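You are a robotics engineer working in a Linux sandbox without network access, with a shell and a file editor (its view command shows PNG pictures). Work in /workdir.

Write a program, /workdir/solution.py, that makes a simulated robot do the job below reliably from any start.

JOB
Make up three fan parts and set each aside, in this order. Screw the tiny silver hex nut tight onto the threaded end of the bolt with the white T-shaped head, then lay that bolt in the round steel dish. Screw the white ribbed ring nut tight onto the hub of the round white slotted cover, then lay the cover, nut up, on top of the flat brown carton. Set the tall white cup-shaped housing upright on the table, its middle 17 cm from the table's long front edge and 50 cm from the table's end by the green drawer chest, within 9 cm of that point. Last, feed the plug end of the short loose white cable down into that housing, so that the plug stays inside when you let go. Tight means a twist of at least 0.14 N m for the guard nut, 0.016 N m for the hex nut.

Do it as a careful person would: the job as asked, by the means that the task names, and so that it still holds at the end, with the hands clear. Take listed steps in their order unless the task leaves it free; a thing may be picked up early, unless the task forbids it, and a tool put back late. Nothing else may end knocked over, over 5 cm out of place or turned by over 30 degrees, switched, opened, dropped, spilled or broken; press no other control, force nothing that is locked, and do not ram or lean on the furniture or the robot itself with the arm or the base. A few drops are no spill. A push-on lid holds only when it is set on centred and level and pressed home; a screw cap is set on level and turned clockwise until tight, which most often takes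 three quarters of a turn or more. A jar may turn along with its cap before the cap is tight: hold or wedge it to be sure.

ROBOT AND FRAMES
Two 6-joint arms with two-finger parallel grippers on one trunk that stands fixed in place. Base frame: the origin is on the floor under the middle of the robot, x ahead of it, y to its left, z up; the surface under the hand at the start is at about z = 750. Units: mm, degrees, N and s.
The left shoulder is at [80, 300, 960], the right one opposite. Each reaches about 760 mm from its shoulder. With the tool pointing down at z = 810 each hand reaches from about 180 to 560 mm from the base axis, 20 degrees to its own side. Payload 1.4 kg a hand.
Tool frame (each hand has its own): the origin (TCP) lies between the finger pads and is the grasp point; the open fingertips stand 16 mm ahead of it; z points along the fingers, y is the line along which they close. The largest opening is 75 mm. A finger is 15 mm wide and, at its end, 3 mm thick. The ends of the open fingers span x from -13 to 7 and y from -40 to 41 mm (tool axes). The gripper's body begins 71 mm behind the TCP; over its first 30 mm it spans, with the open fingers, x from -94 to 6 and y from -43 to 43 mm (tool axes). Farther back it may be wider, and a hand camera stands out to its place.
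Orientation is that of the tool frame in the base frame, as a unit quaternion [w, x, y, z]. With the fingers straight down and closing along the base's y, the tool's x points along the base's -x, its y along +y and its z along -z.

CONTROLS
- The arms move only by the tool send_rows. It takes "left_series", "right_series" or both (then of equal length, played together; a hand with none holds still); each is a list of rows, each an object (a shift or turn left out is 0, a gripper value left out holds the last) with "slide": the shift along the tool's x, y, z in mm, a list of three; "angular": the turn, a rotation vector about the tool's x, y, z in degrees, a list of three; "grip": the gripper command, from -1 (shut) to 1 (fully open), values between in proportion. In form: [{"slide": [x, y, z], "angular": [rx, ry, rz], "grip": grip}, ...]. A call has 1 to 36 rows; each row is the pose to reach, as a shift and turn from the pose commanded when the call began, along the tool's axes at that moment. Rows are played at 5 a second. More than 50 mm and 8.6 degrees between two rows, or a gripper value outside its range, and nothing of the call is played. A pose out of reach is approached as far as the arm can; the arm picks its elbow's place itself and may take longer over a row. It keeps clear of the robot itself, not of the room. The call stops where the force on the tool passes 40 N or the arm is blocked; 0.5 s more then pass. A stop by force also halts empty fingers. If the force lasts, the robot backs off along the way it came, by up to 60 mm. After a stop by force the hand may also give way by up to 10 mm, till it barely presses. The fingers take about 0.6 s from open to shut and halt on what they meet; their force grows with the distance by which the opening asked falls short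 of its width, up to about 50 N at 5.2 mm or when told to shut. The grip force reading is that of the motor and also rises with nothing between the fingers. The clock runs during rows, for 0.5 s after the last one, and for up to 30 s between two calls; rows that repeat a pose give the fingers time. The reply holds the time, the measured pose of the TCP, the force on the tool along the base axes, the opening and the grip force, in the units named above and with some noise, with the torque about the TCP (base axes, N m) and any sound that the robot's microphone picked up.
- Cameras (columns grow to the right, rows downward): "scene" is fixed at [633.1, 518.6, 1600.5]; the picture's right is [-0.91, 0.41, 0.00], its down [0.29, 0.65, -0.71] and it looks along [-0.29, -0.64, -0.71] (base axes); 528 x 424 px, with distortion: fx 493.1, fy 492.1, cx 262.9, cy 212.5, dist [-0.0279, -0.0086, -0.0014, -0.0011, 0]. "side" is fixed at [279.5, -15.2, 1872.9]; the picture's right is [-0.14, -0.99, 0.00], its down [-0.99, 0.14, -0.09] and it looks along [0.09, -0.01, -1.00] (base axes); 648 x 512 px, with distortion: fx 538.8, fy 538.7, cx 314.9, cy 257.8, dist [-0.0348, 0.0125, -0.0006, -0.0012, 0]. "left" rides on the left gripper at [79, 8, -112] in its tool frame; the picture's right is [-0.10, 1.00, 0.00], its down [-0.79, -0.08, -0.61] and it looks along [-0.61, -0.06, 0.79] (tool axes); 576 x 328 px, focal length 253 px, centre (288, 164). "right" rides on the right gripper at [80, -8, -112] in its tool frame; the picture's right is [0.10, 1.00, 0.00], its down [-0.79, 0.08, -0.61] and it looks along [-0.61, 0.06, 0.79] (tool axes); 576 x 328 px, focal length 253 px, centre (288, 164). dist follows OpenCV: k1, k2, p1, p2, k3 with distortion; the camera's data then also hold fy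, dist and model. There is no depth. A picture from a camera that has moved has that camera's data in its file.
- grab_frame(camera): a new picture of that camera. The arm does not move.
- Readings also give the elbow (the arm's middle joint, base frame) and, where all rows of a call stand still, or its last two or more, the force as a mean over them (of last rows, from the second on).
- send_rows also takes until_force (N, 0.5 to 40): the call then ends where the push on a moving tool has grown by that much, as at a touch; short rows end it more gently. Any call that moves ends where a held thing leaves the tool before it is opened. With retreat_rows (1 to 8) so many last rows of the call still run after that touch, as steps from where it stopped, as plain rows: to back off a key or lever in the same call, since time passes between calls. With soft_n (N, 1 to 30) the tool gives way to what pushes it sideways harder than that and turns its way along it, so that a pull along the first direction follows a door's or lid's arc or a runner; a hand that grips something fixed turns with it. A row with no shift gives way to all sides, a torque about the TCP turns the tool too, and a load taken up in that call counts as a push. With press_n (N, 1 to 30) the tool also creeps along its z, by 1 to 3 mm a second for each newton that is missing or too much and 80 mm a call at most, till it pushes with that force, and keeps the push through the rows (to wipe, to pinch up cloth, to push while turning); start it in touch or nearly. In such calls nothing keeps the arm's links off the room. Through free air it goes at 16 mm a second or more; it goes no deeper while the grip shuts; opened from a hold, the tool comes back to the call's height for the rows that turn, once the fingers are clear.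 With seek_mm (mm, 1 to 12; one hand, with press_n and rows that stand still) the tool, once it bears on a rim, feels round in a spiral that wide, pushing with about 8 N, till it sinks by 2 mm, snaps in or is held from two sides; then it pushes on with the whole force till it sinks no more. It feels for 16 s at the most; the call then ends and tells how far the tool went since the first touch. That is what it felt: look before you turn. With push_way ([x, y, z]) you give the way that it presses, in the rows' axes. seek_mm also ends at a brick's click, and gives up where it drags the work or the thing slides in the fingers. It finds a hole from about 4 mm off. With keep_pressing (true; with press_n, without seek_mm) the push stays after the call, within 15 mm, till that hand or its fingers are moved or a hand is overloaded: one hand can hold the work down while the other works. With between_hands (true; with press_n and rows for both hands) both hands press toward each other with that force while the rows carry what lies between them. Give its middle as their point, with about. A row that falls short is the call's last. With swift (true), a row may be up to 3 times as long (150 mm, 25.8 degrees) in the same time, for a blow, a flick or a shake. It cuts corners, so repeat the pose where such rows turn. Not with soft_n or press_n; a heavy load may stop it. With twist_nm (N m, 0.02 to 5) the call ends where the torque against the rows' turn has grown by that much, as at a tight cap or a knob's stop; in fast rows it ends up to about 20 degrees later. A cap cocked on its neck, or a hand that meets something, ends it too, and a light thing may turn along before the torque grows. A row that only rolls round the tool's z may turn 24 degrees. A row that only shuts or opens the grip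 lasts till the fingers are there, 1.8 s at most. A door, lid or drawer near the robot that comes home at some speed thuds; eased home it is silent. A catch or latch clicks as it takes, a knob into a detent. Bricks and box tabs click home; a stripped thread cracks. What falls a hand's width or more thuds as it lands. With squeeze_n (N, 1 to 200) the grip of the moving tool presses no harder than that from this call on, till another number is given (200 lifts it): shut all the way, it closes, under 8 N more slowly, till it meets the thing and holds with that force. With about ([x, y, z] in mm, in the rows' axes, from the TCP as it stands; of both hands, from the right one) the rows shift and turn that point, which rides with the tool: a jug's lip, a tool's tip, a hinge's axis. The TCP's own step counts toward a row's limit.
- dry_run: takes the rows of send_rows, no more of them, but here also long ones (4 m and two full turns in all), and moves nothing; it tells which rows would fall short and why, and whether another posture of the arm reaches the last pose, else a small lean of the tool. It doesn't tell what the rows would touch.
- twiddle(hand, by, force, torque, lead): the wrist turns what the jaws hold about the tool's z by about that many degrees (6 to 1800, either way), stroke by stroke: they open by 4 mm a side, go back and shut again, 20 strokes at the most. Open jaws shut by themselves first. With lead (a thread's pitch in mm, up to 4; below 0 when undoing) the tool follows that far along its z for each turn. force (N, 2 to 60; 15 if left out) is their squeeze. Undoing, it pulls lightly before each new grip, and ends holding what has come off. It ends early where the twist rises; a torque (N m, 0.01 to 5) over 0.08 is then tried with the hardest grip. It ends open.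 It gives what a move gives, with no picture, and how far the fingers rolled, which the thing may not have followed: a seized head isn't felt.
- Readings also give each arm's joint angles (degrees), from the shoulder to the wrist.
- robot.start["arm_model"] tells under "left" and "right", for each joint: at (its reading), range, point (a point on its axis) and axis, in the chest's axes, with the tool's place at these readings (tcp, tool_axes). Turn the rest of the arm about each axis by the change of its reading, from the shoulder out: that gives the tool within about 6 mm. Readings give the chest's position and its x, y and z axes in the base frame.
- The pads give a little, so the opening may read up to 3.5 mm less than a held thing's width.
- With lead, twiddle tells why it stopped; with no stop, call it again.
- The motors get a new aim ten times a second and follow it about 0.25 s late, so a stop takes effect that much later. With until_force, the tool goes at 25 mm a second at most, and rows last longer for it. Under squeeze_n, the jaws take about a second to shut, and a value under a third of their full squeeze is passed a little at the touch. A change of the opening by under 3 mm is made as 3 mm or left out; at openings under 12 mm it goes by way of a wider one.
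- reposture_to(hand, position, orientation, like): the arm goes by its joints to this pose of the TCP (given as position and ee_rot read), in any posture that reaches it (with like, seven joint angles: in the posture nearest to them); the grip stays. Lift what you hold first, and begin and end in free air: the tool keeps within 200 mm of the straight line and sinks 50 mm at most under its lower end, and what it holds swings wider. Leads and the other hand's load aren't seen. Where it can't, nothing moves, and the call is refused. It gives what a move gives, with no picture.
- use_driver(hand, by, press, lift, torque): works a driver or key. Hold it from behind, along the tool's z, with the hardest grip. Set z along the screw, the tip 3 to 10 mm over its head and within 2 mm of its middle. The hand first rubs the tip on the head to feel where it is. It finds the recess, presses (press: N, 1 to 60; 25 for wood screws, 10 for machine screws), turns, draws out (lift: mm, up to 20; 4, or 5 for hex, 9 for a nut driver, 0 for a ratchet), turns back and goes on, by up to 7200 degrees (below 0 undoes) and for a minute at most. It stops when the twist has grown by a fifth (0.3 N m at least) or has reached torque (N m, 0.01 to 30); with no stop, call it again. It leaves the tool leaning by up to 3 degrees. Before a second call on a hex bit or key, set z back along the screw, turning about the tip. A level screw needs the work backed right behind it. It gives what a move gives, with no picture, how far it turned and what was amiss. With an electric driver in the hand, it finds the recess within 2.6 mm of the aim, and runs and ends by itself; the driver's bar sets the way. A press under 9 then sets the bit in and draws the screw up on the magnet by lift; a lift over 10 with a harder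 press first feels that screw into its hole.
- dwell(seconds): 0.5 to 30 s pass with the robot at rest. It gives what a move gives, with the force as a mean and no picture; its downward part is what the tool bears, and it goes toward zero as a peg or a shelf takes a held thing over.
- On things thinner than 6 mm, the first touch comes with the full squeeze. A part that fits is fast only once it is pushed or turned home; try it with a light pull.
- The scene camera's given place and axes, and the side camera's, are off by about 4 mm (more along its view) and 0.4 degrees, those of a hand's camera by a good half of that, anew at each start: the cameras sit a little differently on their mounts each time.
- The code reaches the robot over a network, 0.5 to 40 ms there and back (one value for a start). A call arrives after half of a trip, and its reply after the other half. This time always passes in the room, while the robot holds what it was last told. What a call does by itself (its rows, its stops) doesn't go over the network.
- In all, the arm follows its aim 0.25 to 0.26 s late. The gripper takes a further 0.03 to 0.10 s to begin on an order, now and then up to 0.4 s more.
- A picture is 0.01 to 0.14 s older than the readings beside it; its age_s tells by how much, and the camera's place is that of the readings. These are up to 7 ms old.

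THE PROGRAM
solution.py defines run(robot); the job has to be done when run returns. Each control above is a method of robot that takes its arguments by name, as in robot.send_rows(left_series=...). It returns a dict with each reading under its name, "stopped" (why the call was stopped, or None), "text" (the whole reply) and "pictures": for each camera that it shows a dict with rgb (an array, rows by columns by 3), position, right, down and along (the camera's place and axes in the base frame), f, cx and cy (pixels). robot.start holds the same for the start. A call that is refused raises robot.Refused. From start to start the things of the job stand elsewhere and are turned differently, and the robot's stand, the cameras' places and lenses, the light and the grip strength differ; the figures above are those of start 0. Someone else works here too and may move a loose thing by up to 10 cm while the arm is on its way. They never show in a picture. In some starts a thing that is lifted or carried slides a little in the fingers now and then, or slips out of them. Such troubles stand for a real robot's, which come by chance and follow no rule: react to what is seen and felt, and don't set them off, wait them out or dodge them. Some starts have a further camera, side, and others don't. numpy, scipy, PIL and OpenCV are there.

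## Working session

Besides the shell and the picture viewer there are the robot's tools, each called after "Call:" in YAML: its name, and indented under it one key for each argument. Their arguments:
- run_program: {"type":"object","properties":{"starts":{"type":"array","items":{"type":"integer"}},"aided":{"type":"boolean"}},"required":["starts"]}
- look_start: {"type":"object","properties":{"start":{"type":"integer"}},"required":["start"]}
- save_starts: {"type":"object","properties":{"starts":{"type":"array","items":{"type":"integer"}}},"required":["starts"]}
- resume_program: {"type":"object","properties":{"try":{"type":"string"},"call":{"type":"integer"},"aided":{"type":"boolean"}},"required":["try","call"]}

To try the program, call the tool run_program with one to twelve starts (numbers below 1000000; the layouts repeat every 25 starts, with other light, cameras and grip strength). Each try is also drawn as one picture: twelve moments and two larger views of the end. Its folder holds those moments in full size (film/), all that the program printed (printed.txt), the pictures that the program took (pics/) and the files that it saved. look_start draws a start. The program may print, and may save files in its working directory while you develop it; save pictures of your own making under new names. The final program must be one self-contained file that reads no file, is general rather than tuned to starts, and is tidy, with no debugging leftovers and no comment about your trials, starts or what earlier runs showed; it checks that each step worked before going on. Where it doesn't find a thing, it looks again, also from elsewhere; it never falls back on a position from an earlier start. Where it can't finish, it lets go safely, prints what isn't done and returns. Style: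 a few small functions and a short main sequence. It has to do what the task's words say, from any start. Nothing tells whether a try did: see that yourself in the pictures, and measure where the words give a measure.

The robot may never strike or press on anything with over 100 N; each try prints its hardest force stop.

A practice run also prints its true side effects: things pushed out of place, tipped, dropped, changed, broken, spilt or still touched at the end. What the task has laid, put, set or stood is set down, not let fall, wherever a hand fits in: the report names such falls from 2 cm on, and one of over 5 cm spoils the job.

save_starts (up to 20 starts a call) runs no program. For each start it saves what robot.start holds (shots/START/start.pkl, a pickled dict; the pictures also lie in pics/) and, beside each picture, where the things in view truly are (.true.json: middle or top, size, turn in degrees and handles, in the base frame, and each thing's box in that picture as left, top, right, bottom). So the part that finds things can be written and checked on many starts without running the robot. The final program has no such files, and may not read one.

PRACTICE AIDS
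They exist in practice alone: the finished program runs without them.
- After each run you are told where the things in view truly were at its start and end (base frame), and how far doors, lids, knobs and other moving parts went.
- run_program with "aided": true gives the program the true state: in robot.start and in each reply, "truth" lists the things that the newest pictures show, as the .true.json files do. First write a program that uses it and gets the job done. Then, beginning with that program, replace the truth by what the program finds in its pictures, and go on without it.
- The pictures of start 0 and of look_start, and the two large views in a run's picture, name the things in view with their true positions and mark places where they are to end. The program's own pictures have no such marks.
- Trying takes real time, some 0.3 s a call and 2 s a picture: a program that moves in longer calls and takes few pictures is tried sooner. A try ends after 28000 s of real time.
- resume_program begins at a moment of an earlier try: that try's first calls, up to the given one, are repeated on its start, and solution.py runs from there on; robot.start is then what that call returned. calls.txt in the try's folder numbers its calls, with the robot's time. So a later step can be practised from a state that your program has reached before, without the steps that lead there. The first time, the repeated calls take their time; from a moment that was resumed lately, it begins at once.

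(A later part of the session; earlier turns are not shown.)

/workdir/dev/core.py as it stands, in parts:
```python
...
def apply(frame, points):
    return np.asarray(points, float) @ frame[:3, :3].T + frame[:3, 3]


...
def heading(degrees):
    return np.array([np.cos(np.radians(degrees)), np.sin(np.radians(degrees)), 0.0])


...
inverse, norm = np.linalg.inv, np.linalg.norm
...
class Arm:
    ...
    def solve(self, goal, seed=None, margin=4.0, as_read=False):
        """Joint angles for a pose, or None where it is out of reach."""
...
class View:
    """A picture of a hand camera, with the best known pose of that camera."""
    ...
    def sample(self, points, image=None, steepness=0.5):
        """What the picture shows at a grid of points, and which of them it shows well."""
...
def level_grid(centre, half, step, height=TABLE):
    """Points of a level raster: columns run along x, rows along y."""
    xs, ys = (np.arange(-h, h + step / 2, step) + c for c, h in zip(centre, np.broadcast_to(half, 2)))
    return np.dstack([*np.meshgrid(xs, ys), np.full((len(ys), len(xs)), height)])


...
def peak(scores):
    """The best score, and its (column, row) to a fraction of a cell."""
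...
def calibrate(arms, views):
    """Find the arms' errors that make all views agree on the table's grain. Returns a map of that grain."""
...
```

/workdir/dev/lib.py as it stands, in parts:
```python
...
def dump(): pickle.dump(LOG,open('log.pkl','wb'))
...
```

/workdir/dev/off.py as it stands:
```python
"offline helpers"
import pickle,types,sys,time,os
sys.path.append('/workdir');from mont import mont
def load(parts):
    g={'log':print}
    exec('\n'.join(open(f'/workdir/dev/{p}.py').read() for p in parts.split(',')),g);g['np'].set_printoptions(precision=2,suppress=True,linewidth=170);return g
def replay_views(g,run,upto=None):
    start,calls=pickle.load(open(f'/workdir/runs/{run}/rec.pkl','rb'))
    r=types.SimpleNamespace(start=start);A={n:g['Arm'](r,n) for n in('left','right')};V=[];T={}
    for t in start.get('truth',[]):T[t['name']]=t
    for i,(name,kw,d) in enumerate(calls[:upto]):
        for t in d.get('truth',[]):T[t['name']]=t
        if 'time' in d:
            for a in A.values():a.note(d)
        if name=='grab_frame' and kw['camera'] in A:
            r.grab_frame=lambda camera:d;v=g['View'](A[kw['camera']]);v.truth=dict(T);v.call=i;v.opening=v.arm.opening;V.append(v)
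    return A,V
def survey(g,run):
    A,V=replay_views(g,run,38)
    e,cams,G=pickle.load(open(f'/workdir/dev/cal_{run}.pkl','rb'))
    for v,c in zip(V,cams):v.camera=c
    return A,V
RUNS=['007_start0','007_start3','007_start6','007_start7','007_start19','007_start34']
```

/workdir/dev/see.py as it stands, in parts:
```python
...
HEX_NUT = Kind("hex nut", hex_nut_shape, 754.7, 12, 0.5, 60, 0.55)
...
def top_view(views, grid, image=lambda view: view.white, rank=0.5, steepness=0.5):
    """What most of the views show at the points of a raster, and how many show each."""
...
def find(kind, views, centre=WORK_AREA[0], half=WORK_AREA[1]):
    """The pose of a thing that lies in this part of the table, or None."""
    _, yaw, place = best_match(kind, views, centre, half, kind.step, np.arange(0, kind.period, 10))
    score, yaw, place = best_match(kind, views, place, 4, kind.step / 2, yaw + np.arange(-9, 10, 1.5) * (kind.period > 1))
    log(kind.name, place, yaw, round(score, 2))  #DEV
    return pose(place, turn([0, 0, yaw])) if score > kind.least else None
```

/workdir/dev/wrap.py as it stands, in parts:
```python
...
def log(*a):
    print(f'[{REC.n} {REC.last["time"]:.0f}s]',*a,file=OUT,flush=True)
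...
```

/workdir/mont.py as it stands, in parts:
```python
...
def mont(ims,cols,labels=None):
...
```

View /workdir/start0/pics/000_side.png

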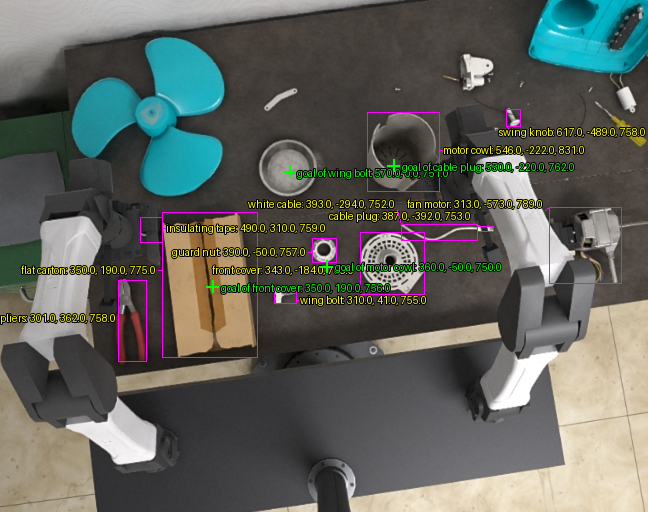

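```bash
cd /workdir; cat dev/t8.py dev/t7.py dev/pics.py mont.py; for s in 0 5 10 23; do cat runs/021_start$s/out.txt; done; nproc
```

```text
from off import *
g=load('core,see');globals().update(g)
ims=[]
for s in(0,5,10,23):
    V,mR,mL,tip,ax=pickle.load(open(f'../runs/021_start{s}/v.pkl','rb'))
    for k in(0,1,3,5,7):
        rgb,C,f,c=V[k];y0=140 if k==0 else 75
        im=cv2.resize(rgb[y0:y0+80,253:323,::-1],None,fx=4,fy=4,interpolation=cv2.INTER_CUBIC);im=np.uint8(255*(im/255)**.7)
        for p in(tip,tip-28*ax):
            q=apply(inverse(C),p);q=(c+f*q[:2]/q[2]-[253,y0]+.5)*4-.5;cv2.circle(im,tuple(int(a) for a in q),2,(0,0,255),-1)
        ims.append(im)
cv2.imwrite('../v/a.png',mont(ims,5))
from off import *
g=load('core,see');globals().update(g)
V,mount,tip,ax=pickle.load(open('../runs/012_start19/v.pkl','rb'))
Lv,Rv=V[0::2],V[1::2];f,c=Rv[0][2:];fl,cl=Lv[0][2:]
def zr(x,y,k):return np.array([255+(x-350*k+.5)/5-.5,80+(y-400+.5)/5-.5])
def zl(x,y,k):return np.array([255+(x-350*k+.5)/5-.5,140+(y+.5)/5-.5])
def pr(C,p,f=f,c=c):q=apply(inverse(C),p);return c+f*q[:2]/q[2]
tipR=[zr(152,608,0),zr(513,608,1),zr(877,614,2),None,zr(1607,627,4)]
nutR=zr(877,691,2)
nutL=[zl(192,279,0),zl(528,277,1),zl(870,268,2),zl(1233,259,3),zl(1605,262,4)]
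tipL=zl(863,188,2)
T=[v[1]@inverse(mount) for v in Rv]
r=mount[:3,:3]@np.r_[(nutR-c)/f,1]
for z in(9,11,13):print('nut ray',mount[:3,3]+r*(z-mount[2,3])/r[2])
r=least_squares(lambda P:np.ravel([pr(v[1],P)-t for v,t in zip(Rv,tipR) if t is not None]),tip);P=r.x;print('tip',P,P-tip,r.fun)
tru=np.array([[259,-150,922],[257,-151,922],[257,-153,921],[260,-155,920],[263,-152,921.]])
r=least_squares(lambda x:np.r_[np.ravel([apply(t,[x[0],x[1],13.5])+x[2:] for t in T]-tru)],np.zeros(5));print('truthfit',r.x,r.fun)
def F(x):
    P,N,C=x[:3],x[3:6],Lv[0][1]@small_pose(x[6:])
    return np.r_[np.ravel([pr(v[1],P)-t for v,t in zip(Rv,tipR) if t is not None]),pr(mount,N-[0,0,5])-nutR,pr(C,P,fl,cl)-tipL,np.ravel([pr(C,apply(t,N),fl,cl)-n for t,n in zip(T,nutL)]),x[6:9]/15*.3,x[9:]/2*.3]
r=least_squares(F,np.r_[P,2.5,0,16,np.zeros(6)]);print(r.x,'\n',r.fun)
"pics.py run:call[,call..] ... [crop=x0,y0,x1,y1] [zoom=2] [cols=3] [g=0.7]  -> v/a.png ; negative numbers count pictures from the end; a-b ranges"
from off import *
import cv2,numpy as np
o=dict(a.split('=') for a in sys.argv[1:] if '=' in a);ims=[];lab=[]
for a in sys.argv[1:]:
    if '=' in a: continue
    run,sel=a.split(':');start,calls=pickle.load(open(f'/workdir/runs/{run}/rec.pkl','rb'))
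    P=[(i+1,k['camera'],d['pictures'][k['camera']]['rgb']) for i,(n,k,d) in enumerate(calls) if n=='grab_frame']
    if 'cam' in o:P=[p for p in P if p[1] in o['cam']]
    S=[]
    for t in sel.split(','):
        if t[0]=='-':S+=P[int(t):]
        elif '-' in t:lo,hi=map(int,t.split('-'));S+=[p for p in P if lo<=p[0]<=hi]
        else:S+=[p for p in P if p[0]==int(t)]
    for i,c,im in S:
        im=np.asarray(im,np.uint8)[:,:,::-1]
        if 'crop' in o:x0,y0,x1,y1=map(int,o['crop'].split(','));im=im[y0:y1,x0:x1]
        z=float(o.get('zoom',1));im=cv2.resize(im,None,fx=z,fy=z,interpolation=cv2.INTER_CUBIC if z>1 else cv2.INTER_AREA)
        ims.append(np.uint8(255*(im/255)**float(o.get('g',1))));lab.append(f'{run[9:]}:{i}{c[0]}')
cv2.imwrite('/workdir/v/a.png',mont(ims,min(len(ims),int(o.get('cols',3))),lab))
import cv2,numpy as np,sys
def mont(ims,cols,labels=None):
    h=max(i.shape[0] for i in ims);w=max(i.shape[1] for i in ims)
    rows=(len(ims)+cols-1)//cols
    M=np.zeros((rows*h,cols*w,3),np.uint8)
    for k,i in enumerate(ims):
        if i.ndim==2:i=cv2.cvtColor(i,cv2.COLOR_GRAY2BGR)
        r,c=divmod(k,cols);M[r*h:r*h+i.shape[0],c*w:c*w+i.shape[1]]=i
        if labels: cv2.putText(M,str(labels[k]),(c*w+4,r*h+16),0,0.55,(0,255,255),1,cv2.LINE_AA)
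    return M
[8 9s] mount [ 2.49  0.47 -2.38] [ 0.09 -0.02 -0.22  0.15  0.05 -0.08 -0.05 -0.05 -0.03 -0.01  0.16  0.  ]
[18 22s] mount [ 2.51 -0.09  2.27] [ 0.17  0.26  0.11 -0.46 -0.22  0.41  0.02 -0.36 -0.11  0.18  0.02 -0.13]
[78 117s] 29.049171686172485
[78 117s] [ 0.   -0.49  0.08 -1.99 -2.5  -0.34] [-3.88 -2.03 -7.04] [-2.04  0.05 -1.54  0.42 -0.08  0.  ] [0.35 0.6  0.29 0.09 0.1  0.12]
[78 117s] [ 0.   -0.11 -0.27 -1.6  -1.99 -0.31] [ 3.88  2.03 -9.36] [-2.44  0.38 -2.08 -0.22  0.27 -0.  ] [0.64 0.56 0.58 0.08 0.09 0.15]
[78 117s] bolt [287.32  53.32 761.  ] 268.5 0.95
[78 117s] hex nut [288.46 -72.09 754.7 ] 0.0 0.99
[81 148s] loc True [-0.82  0.93  0.82  0.15 -0.03 -0.  ]
[81 148s] bolt [288.43  53.05 761.  ] 270.0 0.64
[85 160s] settle 0.9706946164543879
[88 163s] bolt 32.0 [-2.08  2.47  0.87  0.43  0.45 -0.03] ([313.0, 41.0, 755.0], -2.0, 95)
[88 163s] [-24.57  -2.45   0.  ]
[91 168s] err [-1.21 -0.93 -2.85]
[94 173s] loc True [ 0.01 -2.17  0.85 -0.22  0.17 -0.  ]
[94 173s] hex nut [288.47 -72.44 754.7 ] 30.0 0.84
[96 179s] settle 0.522439737395777
[97 180s] None [-2.39 -2.    0.52 -0.17  0.55  0.19] [-0.6 -0.8  3.4]
[98 182s] None [-2.21 -2.36  0.92 -0.16  0.56  0.19] [ 0.  -0.7  5.4]
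[99 183s] None [-2.75 -1.82  1.52 -0.29  0.54  0.19] [-1.9 -1.7  7.8]
[101 185s] nut 11.2 [-3.13 -2.06  1.62 -0.41  0.42  0.2 ]
[101 185s] nut [-3.18 -2.31  0.86 -0.5   0.35  0.16]
[101 185s] hex nut [288.02 -69.99 754.7 ] 30.0 0.59
[106 192s] err [-0.69  1.98 -3.63] ([290.0, -133.0, 893.0], 24.0, 16)
[109 194s] ([289.0, -150.0, 937.0], -48.0, 15)
[112 196s] ([288.0, -143.0, 939.0], -93.0, 16)
[115 198s] ([290.0, -140.0, 937.0], -138.0, 17)
[118 202s] ([290.0, -150.0, 931.0], -3.0, 15)
[8 9s] mount [3.28 3.48 0.71] [-0.01 -0.09  0.07  0.2   0.06 -0.15 -0.08  0.13  0.1  -0.08 -0.07 -0.07]
[18 23s] mount [ 0.66 -1.38  3.75] [-0.1  -0.15  0.12  0.04 -0.05 -0.03  0.06  0.05  0.08 -0.04 -0.15  0.06]
[78 120s] 32.656376361846924
[78 120s] [ 0.   -0.34 -0.17 -1.65 -2.04 -0.22] [ 4.85 -1.89 -7.1 ] [-1.98 -1.06 -1.69 -0.09  0.09 -0.  ] [0.35 0.51 0.5  0.08 0.1  0.16]
[78 120s] [ 0.   -0.26 -0.05 -1.76 -2.03 -0.38] [-4.85  1.89 -5.73] [-2.56  0.17 -1.84  0.22  0.09  0.  ] [0.45 0.54 0.6  0.09 0.08 0.14]
[78 120s] bolt [351.77 105.49 761.  ] 267.0 0.95
[78 120s] hex nut [353.57 -19.63 754.7 ] 4.0 0.97
[81 150s] loc True [-1.02  1.64  0.14  0.05 -0.03  0.16]
[81 150s] bolt [353.   105.39 761.  ] 270.0 0.77
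[84 160s] settle 1.2857719062361241
[87 163s] bolt 31.8 [-1.9   1.26  0.18  0.33  0.46  0.13] ([363.0, 91.0, 755.0], -2.0, 96)
[87 163s] [-10.    -0.11   0.  ]
[90 167s] err [ 0.07 -1.74 -3.11]
[93 173s] loc True [-1.   -1.88 -0.05 -0.3   0.06 -0.07]
[93 173s] hex nut [353.43 -19.7  754.7 ] 0.0 0.9
[98 189s] settle 3.372153241464836
[99 190s] None [-0.52 -0.74  0.7  -0.2   0.37 -0.13] [ 0.5 -0.4  2.3]
[100 192s] None [-0.72 -0.63  1.1  -0.2   0.37 -0.1 ] [-1.9 -1.5  2.8]
[101 193s] None [-0.53 -0.84  1.31 -0.17  0.26 -0.13] [-2.7 -3.1  3.7]
[103 195s] nut 9.7 [-1.73 -1.07  1.1  -0.09  0.4  -0.24]
[103 195s] nut [-1.65 -1.06  0.42 -0.12  0.39 -0.25]
[103 195s] hex nut [353.96 -19.24 754.7 ] 30.0 0.56
[108 203s] err [ 1.06  4.75 -0.91] ([272.0, -137.0, 894.0], 25.0, 16)
[111 204s] ([273.0, -151.0, 942.0], -80.0, 15)
[114 207s] ([273.0, -145.0, 943.0], -124.0, 16)
[117 209s] ([274.0, -141.0, 942.0], -168.0, 16)
[120 213s] ([274.0, -150.0, 939.0], -34.0, 15)
[8 9s] mount [ 1.61  0.07 -1.12] [ 0.05  0.12 -0.02 -0.2  -0.    0.21  0.01 -0.05  0.18  0.05 -0.22 -0.14]
[18 23s] mount [-0.41  0.99 -0.49] [-0.07  0.27  0.03 -0.13 -0.06  0.02  0.01 -0.13  0.21  0.14 -0.09 -0.12]
[78 119s] 37.13841462135315
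[78 119s] [ 0.   -0.15 -0.34 -1.46 -2.65 -0.27] [-9.   -7.91 -1.64] [-1.59  0.85 -1.    0.02  0.18 -0.  ] [0.37 0.47 0.42 0.1  0.06 0.13]
[78 119s] [ 0.   -0.28 -0.21 -1.83 -2.22 -0.38] [ 9.    7.91 -7.93] [-0.23  0.25 -2.24 -0.04 -0.15 -0.  ] [0.33 0.45 0.48 0.09 0.07 0.13]
[78 119s] bolt [357.99  53.44 761.  ] 267.0 0.96
[78 119s] hex nut [358.9  -72.37 754.7 ] 3.0 0.98
[81 150s] loc True [-1.4   1.12 -0.39  0.25  0.01  0.01]
[81 150s] bolt [358.98  52.81 761.  ] 270.0 0.8
[83 156s] settle 0.1828250336834366
[86 160s] bolt 31.9 [-1.68  1.73 -0.55  0.39  0.36  0.06] ([361.0, 41.0, 755.0], -1.0, 96)
[86 160s] [-2.02 -2.69  0.  ]
[89 164s] err [-0.93 -0.91 -3.72]
[92 169s] loc True [-0.8  -0.89  0.3  -0.15  0.18  0.01]
[92 169s] hex nut [358.77 -72.51 754.7 ] 30.0 0.88
[94 176s] settle 0.9578108677326812
[95 178s] None [-0.87 -1.42  0.15 -0.09  0.32 -0.06] [-0.6 -1.   2.4]
[96 179s] None [-0.87 -1.41  0.44 -0.09  0.32 -0.06] [-0.3 -0.2  4.6]
[97 180s] None [-0.67 -1.31  0.44 -0.09  0.32 -0.06] [-1.  -0.1  6.5]
[99 182s] nut 11.2 [-0.88 -1.11  0.51  0.03  0.42 -0.18]
[99 182s] nut [-1.19 -0.64 -0.3   0.08  0.41 -0.16]
[99 182s] hex nut [358.82 -71.4  754.7 ] 30.0 0.42
[104 190s] err [-1.82  1.45 -2.22] ([270.0, -134.0, 894.0], 26.0, 16)
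[107 191s] ([268.0, -150.0, 940.0], -49.0, 15)
[110 193s] ([271.0, -144.0, 941.0], -94.0, 16)
[113 196s] ([271.0, -144.0, 940.0], -139.0, 16)
[116 200s] ([269.0, -148.0, 937.0], -3.0, 15)
[8 9s] mount [4.3  0.44 0.28] [-0.03 -0.17 -0.01 -0.07  0.07  0.02 -0.08 -0.01  0.16  0.08 -0.11  0.06]
[18 23s] mount [-0.12 -0.96  2.12] [-0.1  -0.1   0.18  0.08 -0.04  0.02 -0.09  0.09  0.18 -0.24 -0.15  0.1 ]
[78 118s] 29.6574604511261
[78 118s] [ 0.   -0.56 -0.5  -0.74 -1.75 -0.38] [ 0.18 -3.7  -5.98] [-1.89  1.52 -2.46  0.02  0.25 -0.  ] [0.48 0.46 0.52 0.09 0.09 0.13]
[78 118s] [ 0.   -0.17  0.01 -1.75 -2.22 -0.3 ] [-0.18  3.7  -4.31] [-0.81  0.33 -2.32 -0.11  0.11 -0.  ] [0.36 0.52 0.57 0.1  0.06 0.12]
[78 118s] bolt [406.78  61.79 761.  ] 267.0 0.95
[78 118s] hex nut [409.28 -63.7  754.7 ] 57.5 0.96
[81 148s] loc True [-2.06  2.03  0.49  0.04 -0.08  0.1 ]
[81 148s] bolt [407.61  61.33 761.  ] 271.5 0.82
[83 154s] settle 1.1110887604097215
[86 157s] bolt 31.7 [-2.51  1.7  -0.92  0.21  0.34  0.12] ([411.0, 41.0, 755.0], -1.0, 96)
[86 157s] [-3.01  5.83  0.  ]
[89 162s] err [-2.8  -2.7  -3.61]
[92 167s] loc True [-1.35 -1.44  0.11 -0.2   0.23 -0.06]
[92 167s] hex nut [409.   -63.88 754.7 ] 0.0 0.87
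[95 176s] settle 1.0974817367514
[96 178s] None [-2.22 -1.69 -1.44 -0.24  0.4  -0.11] [-1.  -0.4  2. ]
[97 179s] None [-2.9  -1.88  0.74 -0.27  0.51 -0.12] [1.2 1.5 3.3]
[98 180s] None [-2.9  -1.97  0.94 -0.27  0.51 -0.12] [-0.7  0.5  4.4]
[100 182s] nut 9.6 [-2.57 -3.56  0.92 -0.44  0.7  -0.12]
[100 182s] nut [-2.61 -3.12  0.53 -0.46  0.72 -0.09]
[100 182s] hex nut [408.71 -62.74 754.7 ] 30.0 0.58
[105 190s] err [ 1.28 -0.49 -0.79] ([266.0, -143.0, 890.0], 25.0, 16)
[108 191s] ([266.0, -159.0, 938.0], -79.0, 15)
[111 193s] ([267.0, -154.0, 940.0], -124.0, 16)
[114 195s] ([267.0, -153.0, 938.0], -168.0, 17)
[117 200s] ([266.0, -159.0, 934.0], -34.0, 15)
2
```

```bash
cd /workdir/dev; python3 t8.py
```

```text
(no output)
```

View /workdir/v/a.png

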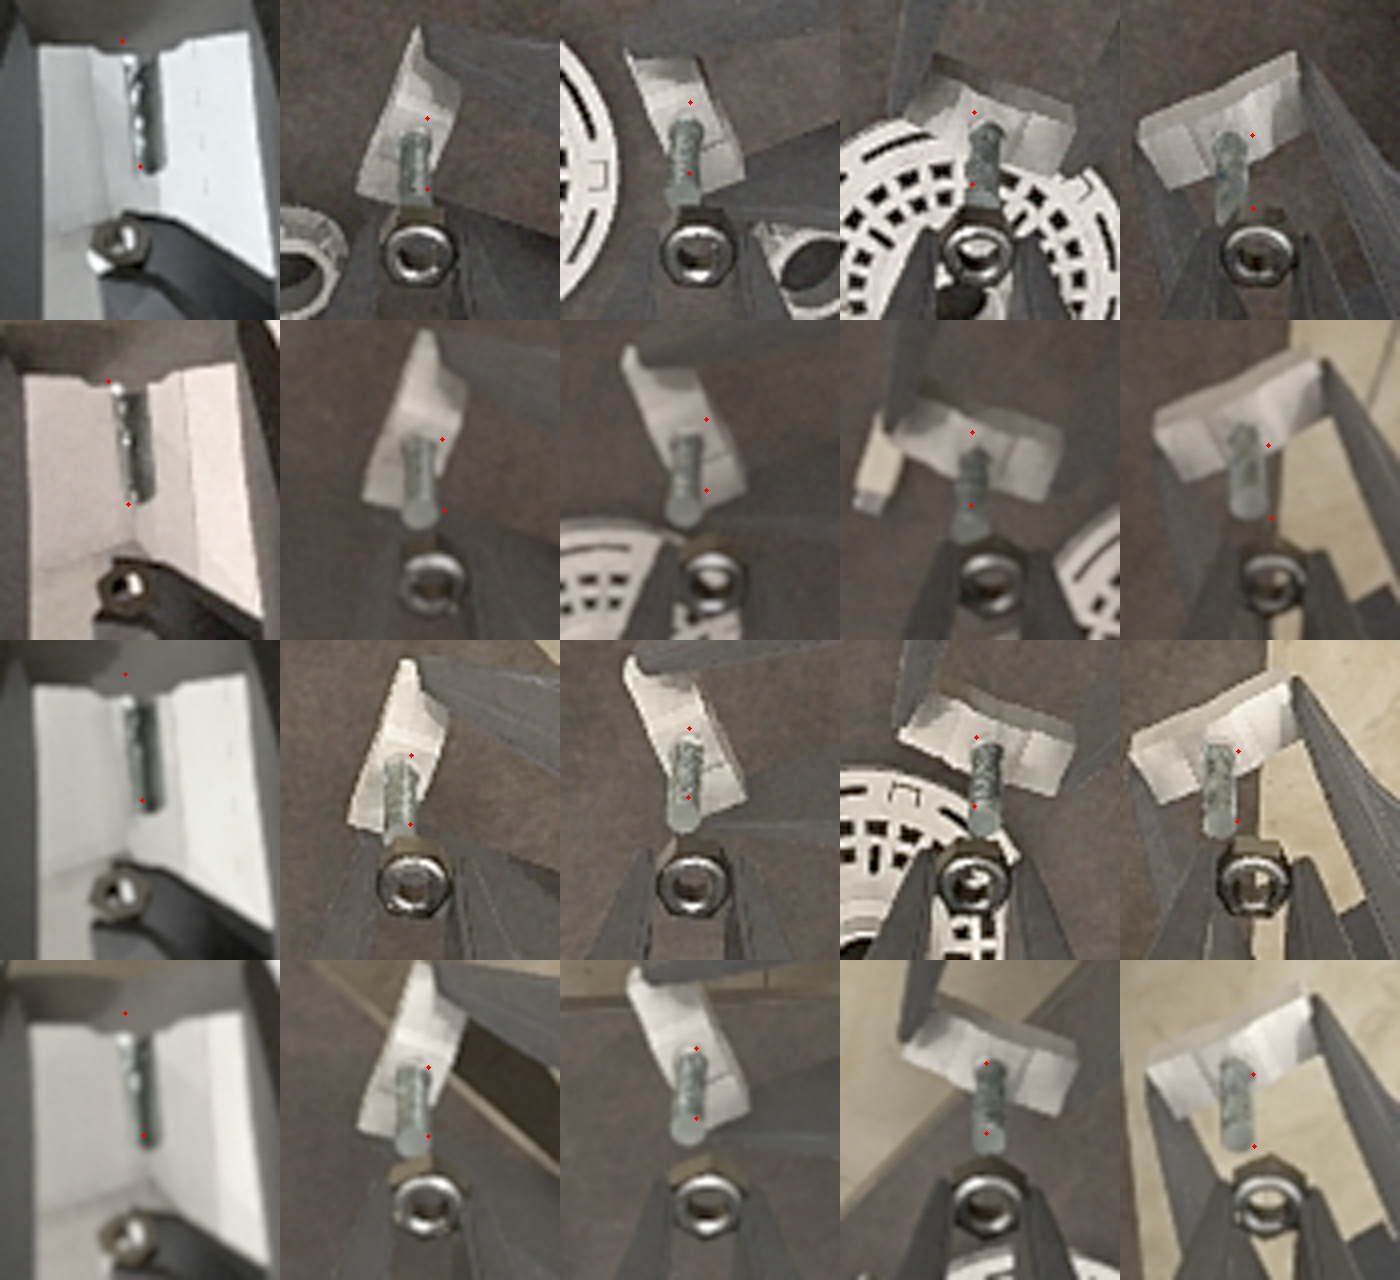

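```bash
cd /workdir/dev; cat > t9.py <<'E'
from off import *
g=load('core,see');globals().update(g)
ims=[]
for s in(0,5,10,23):
    V,mR,mL,tip,ax=pickle.load(open(f'../runs/021_start{s}/v.pkl','rb'))
    for k in(0,1,3,5,7):
        rgb,C,f,c=V[k];y0=140 if k==0 else 75
        l=np.log(cv2.GaussianBlur(np.float32(rgb),(0,0),.8)+10)
        l-=np.median(l[280:,200:380].reshape(-1,3),0)*0
        a=l[...,1]-.75*l[...,0]-.25*l[...,2]
        a=a[y0:y0+80,253:323];a=a-np.median(a)
        im=cv2.resize(np.uint8(np.clip(a*1000+100,0,255)),None,fx=3,fy=3,interpolation=cv2.INTER_CUBIC)
        ims.append(im)
cv2.imwrite('../v/a.png',mont(ims,5))
E
python3 t9.py
```

```text
(no output)
```

View /workdir/v/a.png

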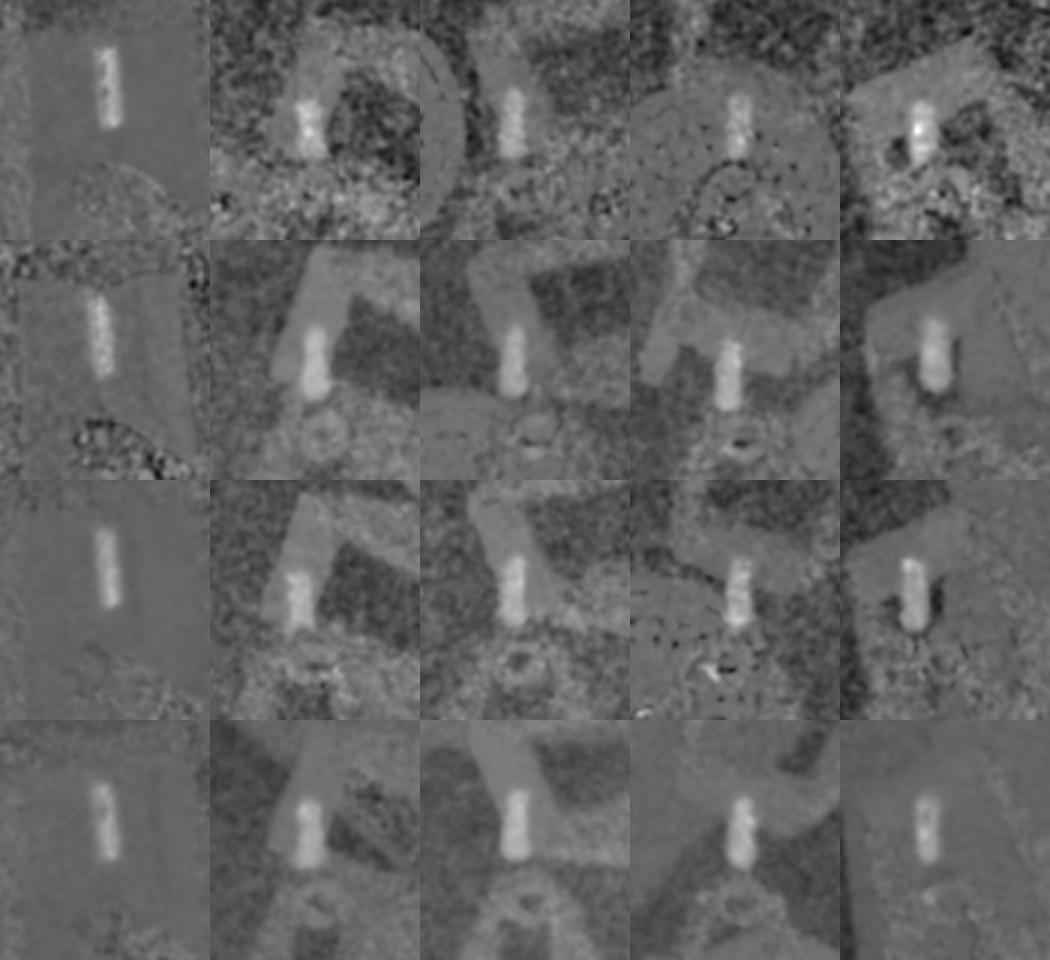

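```bash
cd /workdir/dev
cat > t10.py <<'E'
from off import *
g=load('core,see');globals().update(g)
def mk(rgb,C,f,c):
    v=View.__new__(View);v.rgb=rgb;v.camera=C;v.focal=f;v.centre=c;v.grey=rgb.mean(2,dtype=np.float32);v.clear=np.ones(rgb.shape[:2],np.uint8);return v
def rod_pixels(view, ends):
    """Where a picture shows the two ends of the bolt's greenish shank."""
    expected = view.pixels(ends)
    corner = np.int32(expected.mean(0)) - 45
    green = np.log(cv2.GaussianBlur(np.float32(view.rgb), (0, 0), 0.7) + 10) @ np.float32([-0.75, 1, -0.25])
    green = green[corner[1]:corner[1] + 91, corner[0]:corner[0] + 91]
    pixels = np.dstack(np.mgrid[:91, :91][::-1]) + corner
    radii = 2.75 * view.focal / norm(ends - view.camera[:3, 3], axis=1)
    def rod(four):
        a, b = four.reshape(2, 2)
        part = np.clip((pixels - a) @ (b - a) / norm(b - a) ** 2, 0, 1)
        outside = norm(pixels - a - part[..., None] * (b - a), axis=-1) - np.interp(part, [0, 1], radii)
        return np.float32(np.clip(0.5 - outside / 2.5, 0, 1))
    score, cell = peak(cv2.matchTemplate(green, rod(expected)[25:-25, 33:-33], cv2.TM_CCOEFF_NORMED))
    start = (expected + cell - (33, 25)).ravel()
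    near = cv2.dilate(rod(start), np.ones((9, 9))) > 0
    def misfit(four):
        shade = rod(four)[near]
        return np.polyval(np.polyfit(shade, green[near], 1), shade) - green[near]
    return score,least_squares(misfit, start, diff_step=1e-4).x.reshape(2, 2)
def crossing(views,pixels):
    rays=np.array([v.camera[:3,:3]@v.rays(p) for v,p in zip(views,pixels)]);rays/=norm(rays,axis=1,keepdims=True)
    M=np.eye(3)-rays[:,:,None]*rays[:,None];o=np.array([v.camera[:3,3] for v in views])
    P=np.linalg.solve(M.sum(0),np.einsum('nij,nj->i',M,o));return P,norm(np.einsum('nij,nj->ni',M,P-o),axis=1)
ims=[]
for s in(0,5,10,23):
    V,mR,mL,tip,ax=pickle.load(open(f'../runs/021_start{s}/v.pkl','rb'));V=[mk(*v) for v in V]
    ends=np.array([tip,tip-27*ax]);Rv=V[1::2]
    t=time.time();S=[rod_pixels(v,ends) for v in Rv];print(s,np.array([a for a,b in S]),time.time()-t)
    px=np.array([b for a,b in S]);P,e=crossing(Rv,px[:,0]);Q,e2=crossing(Rv,px[:,1]);a=(P-Q)/norm(P-Q)
    print(P-tip,e,e2,norm(P-Q),np.degrees(a-ax))
    sc,pl=rod_pixels(V[0],ends);print('  L',sc,(pl-V[0].pixels([P,Q])).ravel())
    for v in Rv:
        T=v.camera@inverse(mR);grid=apply(T,level_grid((2,0),12,.25,11));im,_=v.sample(grid,np.log(v.grey+10))
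        ims.append(cv2.resize(np.uint8(np.clip((im-3)*100,0,255)),None,fx=2,fy=2))
cv2.imwrite('../v/a.png',mont(ims,4))
E
python3 t10.py
```

```text
0 [0.75 0.79 0.78 0.71] 0.09023427963256836
[ 3.38 -0.18 -2.03] [0.93 1.13 0.64 0.56] [0.32 0.69 0.32 0.57] 21.789152745193615 [-1.04 -1.02 -0.16]
  L 0.7632626295089722 [-2.28  1.41 -1.54  6.02]
5 [0.8  0.82 0.83 0.84] 0.08546113967895508
[ 3.54 -3.16 -0.36] [0.62 0.34 0.39 0.5 ] [0.96 0.38 0.08 0.58] 26.408944131386892 [-1.38 -0.08  0.13]
  L 0.7953236103057861 [-0.23 -0.52  1.06 10.02]
10 [0.74 0.81 0.83 0.79] 0.07556724548339844
[ 2.58 -0.91  0.15] [1.94 0.91 0.44 0.71] [0.28 0.1  0.17 0.23] 26.74336082323998 [-2.5  -1.04 -0.04]
  L 0.7839740514755249 [-1.72  0.45 -1.74 11.85]
23 [0.83 0.84 0.87 0.92] 0.08156585693359375
[ 2.36 -0.67 -2.16] [0.71 0.35 0.97 0.42] [0.61 0.38 0.92 0.61] 25.98466540967699 [-0.92 -0.94 -0.14]
  L 0.7907184362411499 [-1.78  3.5  -1.22 13.55]
```

View /workdir/v/a.png

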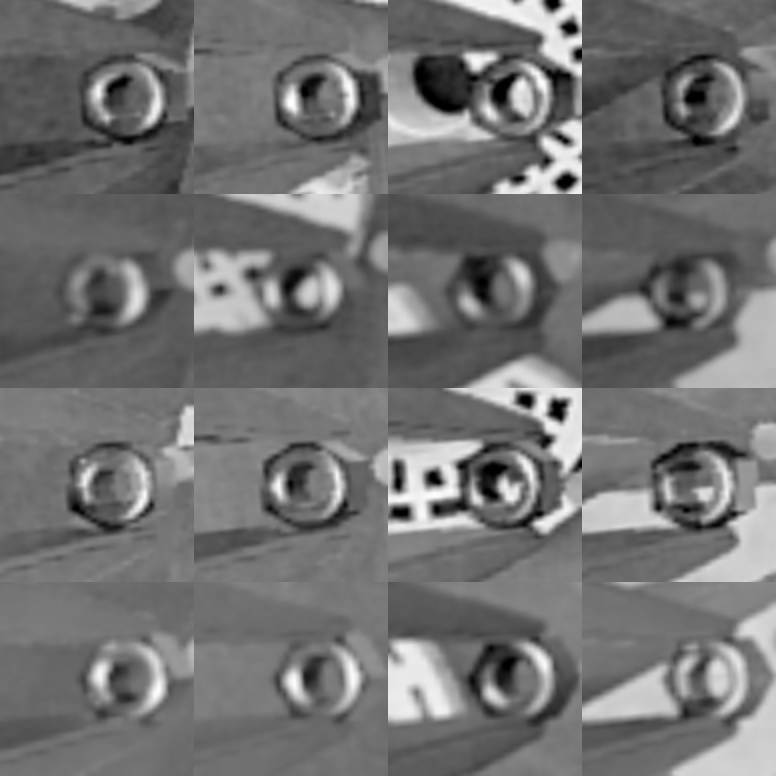

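```bash
cd /workdir/dev; ls ../shots/0 ../shots/0/pics; cat > t11.py <<'E'
import json,glob,numpy as np
for s in range(25):
    T={}
    for f in glob.glob(f'../shots/{s}/pics/*.true.json'):
        d=json.load(open(f));d=d if isinstance(d,list) else d.get('things',d)
        for t in d:T[t['name']]=t
    c=lambda n:np.array(T[n].get('centre',T[n].get('top'))[:2]) if n in T else np.array([np.nan]*2)
    o=c('flat carton')-[350,190]
    f=lambda n:'%4.0f,%4.0f'%tuple(c(n)-o)
    D=lambda n,sd:'%3.0f'%np.linalg.norm(c(n)-[60,300*sd])
    print('%2d'%s,'o %3.0f,%3.0f'%tuple(o),'| dish',f('steel screw dish'),D('steel screw dish',1),D('steel screw dish',-1),'| cowl',f('motor cowl'),D('motor cowl',-1),'| cov',f('front cover'),D('front cover',1),D('front cover',-1),'| ring',f('guard nut'),'| plug',f('cable plug'),'cab',f('white cable'))
print(T['flat carton'],T['motor cowl'],T.keys())
E
python3 t11.py
```

```text
../shots/0:
pics
start.pkl

../shots/0/pics:
000_left.json
000_left.png
000_left.true.json
000_right.json
000_right.png
000_right.true.json
000_scene.json
000_scene.png
000_scene.true.json
000_side.json
000_side.png
000_side.true.json
 0 o   0,  0 | dish  570,   0 592 592 | cowl  546,-222 492 | cov  343,-184 561 306 | ring  390, -50 | plug  387,-392 cab  393,-294
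 1 o   0, 50 | dish  570,   0 568 619 | cowl  546,-222 503 | cov  359,-170 516 349 | ring  nan, nan | plug  337,-449 cab  401,-374
 2 o  50,  0 | dish  570,   0 635 635 | cowl  546,-222 542 | cov  296,-174 554 313 | ring  390, -50 | plug  405,-260 cab  337,-238
 3 o 100,100 | dish  570,   0 642 729 | cowl  546,-222 612 | cov  250,-172 472 369 | ring  nan, nan | plug  222,-283 cab  161,-348
 4 o   0,  0 | dish  570,   0 592 592 | cowl  546,-222 492 | cov  351,-208 585 305 | ring  390, -50 | plug  335,-356 cab  392,-280
 5 o  50, 50 | dish  570,   0 613 660 | cowl  546,-222 551 | cov  351,-189 556 377 | ring  390, -50 | plug  229,-215 cab  176,-134
 6 o 150,-50 | dish  555, -58 763 673 | cowl  546,-222 637 | cov  335,-223 713 426 | ring  390, -50 | plug  257,-452 cab  170,-409
 7 o   0,-50 | dish  570,   0 619 568 | cowl  546,-222 487 | cov  327,-188 601 274 | ring  390, -50 | plug  216,-373 cab  235,-469
 8 o  56, 84 | dish  598, -54 652 680 | cowl  590,-206 612 | cov  383,-206 567 419 | ring  nan, nan | plug  245,-243 cab  298,-326
 9 o  50, 50 | dish  570,   0 613 660 | cowl  546,-222 551 | cov  360,-231 595 370 | ring  nan, nan | plug  198,-419 cab  218,-323
10 o  50,  0 | dish  570,   0 635 635 | cowl  546,-222 542 | cov  263,-215 574 267 | ring  390, -50 | plug  394,-388 cab  360,-296
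11 o  50, 50 | dish  628, -66 694 680 | cowl  546,-222 551 | cov  338,-192 550 364 | ring  nan, nan | plug  380,-337 cab  438,-262
12 o 100,-50 | dish  570,   0 703 659 | cowl  546,-222 587 | cov  382,-175 674 429 | ring  390, -50 | plug  285,-441 cab  244,-352
13 o  50,  0 | dish  570,   0 635 635 | cowl  546,-222 542 | cov  311,-186 572 322 | ring  390, -50 | plug  370,-360 cab  422,-276
14 o  50,100 | dish  570,   0 595 688 | cowl  546,-222 565 | cov  340,-173 498 401 | ring  390, -50 | plug  229,-310 cab  176,-229
15 o 100,  0 | dish  570,   0 680 680 | cowl  546,-222 591 | cov  339,-209 635 390 | ring  390, -50 | plug  293,-361 cab  262,-268
16 o 100,100 | dish  570,   0 642 729 | cowl  546,-222 612 | cov  287,-205 521 381 | ring  390, -50 | plug  343,-377 cab  425,-322
17 o   0, 50 | dish  570,   0 568 619 | cowl  546,-222 503 | cov  289,-168 477 293 | ring  nan, nan | plug  380,-398 cab  322,-478
18 o  50, 50 | dish  586, -60 654 645 | cowl  546,-222 551 | cov  306,-242 574 315 | ring  390, -50 | plug  420,-338 cab  424,-436
19 o  50, 50 | dish  570,   0 613 660 | cowl  546,-222 551 | cov  358,-180 553 387 | ring  390, -50 | plug  418,-334 cab  382,-426
20 o  50,100 | dish  570,   0 595 688 | cowl  546,-222 565 | cov  357,-211 538 395 | ring  390, -50 | plug  292,-391 cab  369,-329
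21 o 100,  0 | dish  570,   0 680 680 | cowl  546,-222 591 | cov  379,-155 619 443 | ring  390, -50 | plug  295,-384 cab  299,-482
22 o   0,  0 | dish  570,   0 592 592 | cowl  546,-222 492 | cov  280,-222 566 233 | ring  390, -50 | plug  295,-436 cab  225,-367
23 o 100,  0 | dish  570,   0 680 680 | cowl  546,-222 591 | cov  281,-221 612 331 | ring  390, -50 | plug  348,-332 cab  444,-315
24 o  50, 50 | dish  570,   0 613 660 | cowl  546,-222 551 | cov  265,-194 512 299 | ring  390, -50 | plug  346,-355 cab  251,-331
{'name': 'flat carton', 'centre': [400.0, 240.0, 775.0], 'size': [270.0, 150.0, 50.0], 'yaw': 0.0, 'tilt': 0, 'foot_top_z': [750.0, 800.0], 'box': [78, 0, 315, 212]} {'name': 'motor cowl', 'centre': [596.0, -172.0, 831.0], 'size': [126.0, 119.0, 162.0], 'yaw': -150.0, 'tilt': 0, 'foot_top_z': [750.0, 911.0], 'box': [0, 223, 35, 301]} dict_keys(['wing bolt', 'steel screw dish', 'front cover', 'flat carton', 'motor cowl', "table's front leaf", 'cable plug', 'white cable', 'pliers', 'insulating tape', 'crank wheel', 'fan motor', 'paint brush', 'hex nut', 'swing knob', 'guard nut'])
```

```bash
cd /workdir/dev
cat > t12.py <<'E'
from off import *
g=load('core,see');globals().update(g)
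for s in sys.argv[1:]:
    run=f'021_start{s}'
    A,V=replay_views(g,run,78);V=V[6:]
    G=calibrate([A['left'],A['right']],V)
    pickle.dump(([A[n].errors for n in('left','right')],[v.camera for v in V],G),open(f'cal_{run}.pkl','wb'))
E
(python3 t12.py 0 5 & python3 t12.py 10 23; wait)
python3 - <<'E'
s=open('off.py').read()
s=s.replace("A,V=replay_views(g,run,38)","A,V=replay_views(g,run,38 if run<'01' else 78);V=V if run<'01' else V[6:]")
s+="RUNS2=['021_start0','021_start5','021_start10','021_start23']\n"
open('off.py','w').write(s)
E
cat > t13.py <<'E'
from off import *
g=load('core,see');globals().update(g)
ims=[]
for run in RUNS2:
    A,V=survey(g,run)
    grid=level_grid((430,0),(330,560),1.6,752)
    im=np.dstack([top_view(V,grid,lambda v:np.float32(v.rgb[...,k]),steepness=.35)[0] for k in(2,1,0)])
    ims.append(np.ascontiguousarray(np.uint8(255*(im/255)**.7).transpose(1,0,2)[::-1,::-1]))
cv2.imwrite('../v/a.png',mont(ims,2))
E
python3 t13.py
```

```text
(no output)
```

View /workdir/v/a.png

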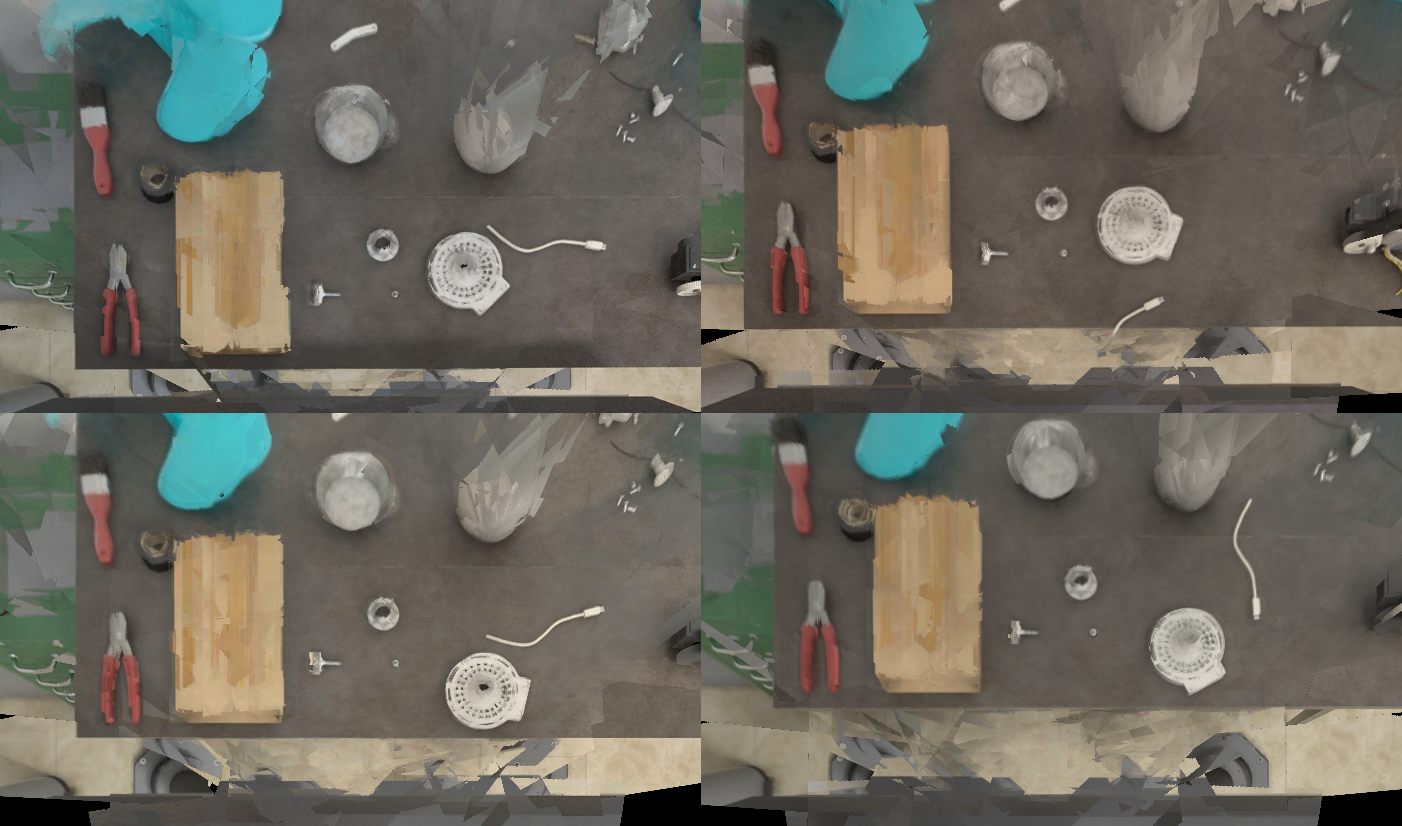

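```bash
cd /workdir/dev; cat > t14.py <<'E'
from off import *
g=load('core,see');globals().update(g)
ims=[]
for run in RUNS2[:2]:
    A,V=survey(g,run);B=find(HEX_NUT,V);T=V[-1].truth;off=np.r_[B[:2,3]-T['hex nut']['centre'][:2],0]
    H=T['motor cowl']['centre']+off
    n=0
    for v in V:
        p=v.pixels(H)
        if 60<p[0]<516 and 20<p[1]<220 and n<6:
            n+=1;im=cv2.resize(v.rgb[...,::-1],None,fx=1.5,fy=1.5)
            for z,r in((750,45),(800,59),(898,59)):
                for a in range(0,360,15):cv2.circle(im,tuple(np.int32(1.5*v.pixels(np.r_[H[:2],z]+r*heading(a))).tolist()),1,(0,0,255),-1)
            ims.append(cv2.getRectSubPix(im,(230,280),tuple(1.5*p)))
cv2.imwrite('../v/a.png',mont(ims,6))
E
python3 t14.py
```

```text
hex nut [288.6  -71.88 754.7 ] 0.0 0.99
hex nut [354.03 -20.12 754.7 ] 4.0 0.97
```

View /workdir/v/a.png

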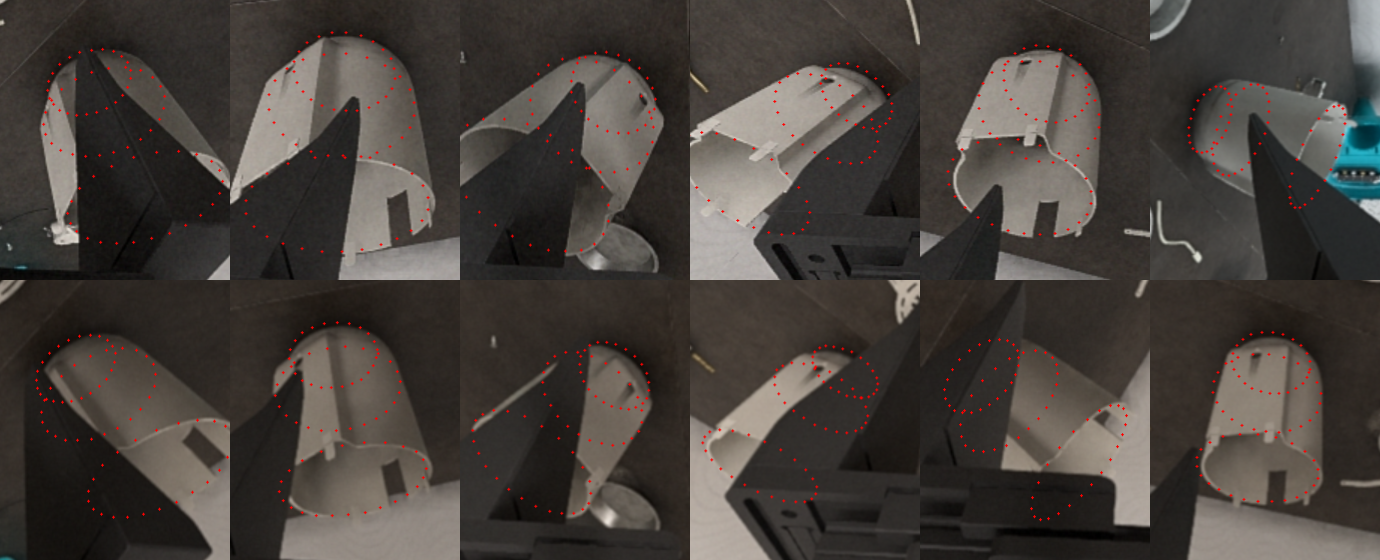

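```bash
cd /workdir/dev
cat > t15.py <<'E'
from off import *
g=load('core,see');globals().update(g)
def lines(v):
    l=np.log(v.grey+10);return np.clip(cv2.dilate(cv2.morphologyEx(l,cv2.MORPH_TOPHAT,np.ones((5,5))),np.ones((2,2)))/.35,0,1)
def rough(v):
    l=np.log(v.grey+10);return np.clip(cv2.GaussianBlur(cv2.morphologyEx(l,cv2.MORPH_BLACKHAT,np.ones((7,7))),(0,0),2)/.2,0,1)*cv2.GaussianBlur(v.white,(0,0),3)
def brown(v):
    l=np.log(np.float32(v.rgb)+10);return np.clip((l[...,0]-l[...,2]-.15)/.35,0,1)
ims=[]
for run in RUNS2[:2]+RUNS[2:3]:
    A,V=survey(g,run)
    for f,z,st in((lines,898,.25),(rough,762,.5),(brown,800,.4)):
        grid=level_grid((480,-50),(300,450),2,z)
        im=top_view(V,grid,f,steepness=st)[0]
        ims.append(np.ascontiguousarray(np.uint8(255*im).T[::-1,::-1]))
cv2.imwrite('../v/a.png',mont(ims,3))
E
python3 t15.py
```

```text
(no output)
```

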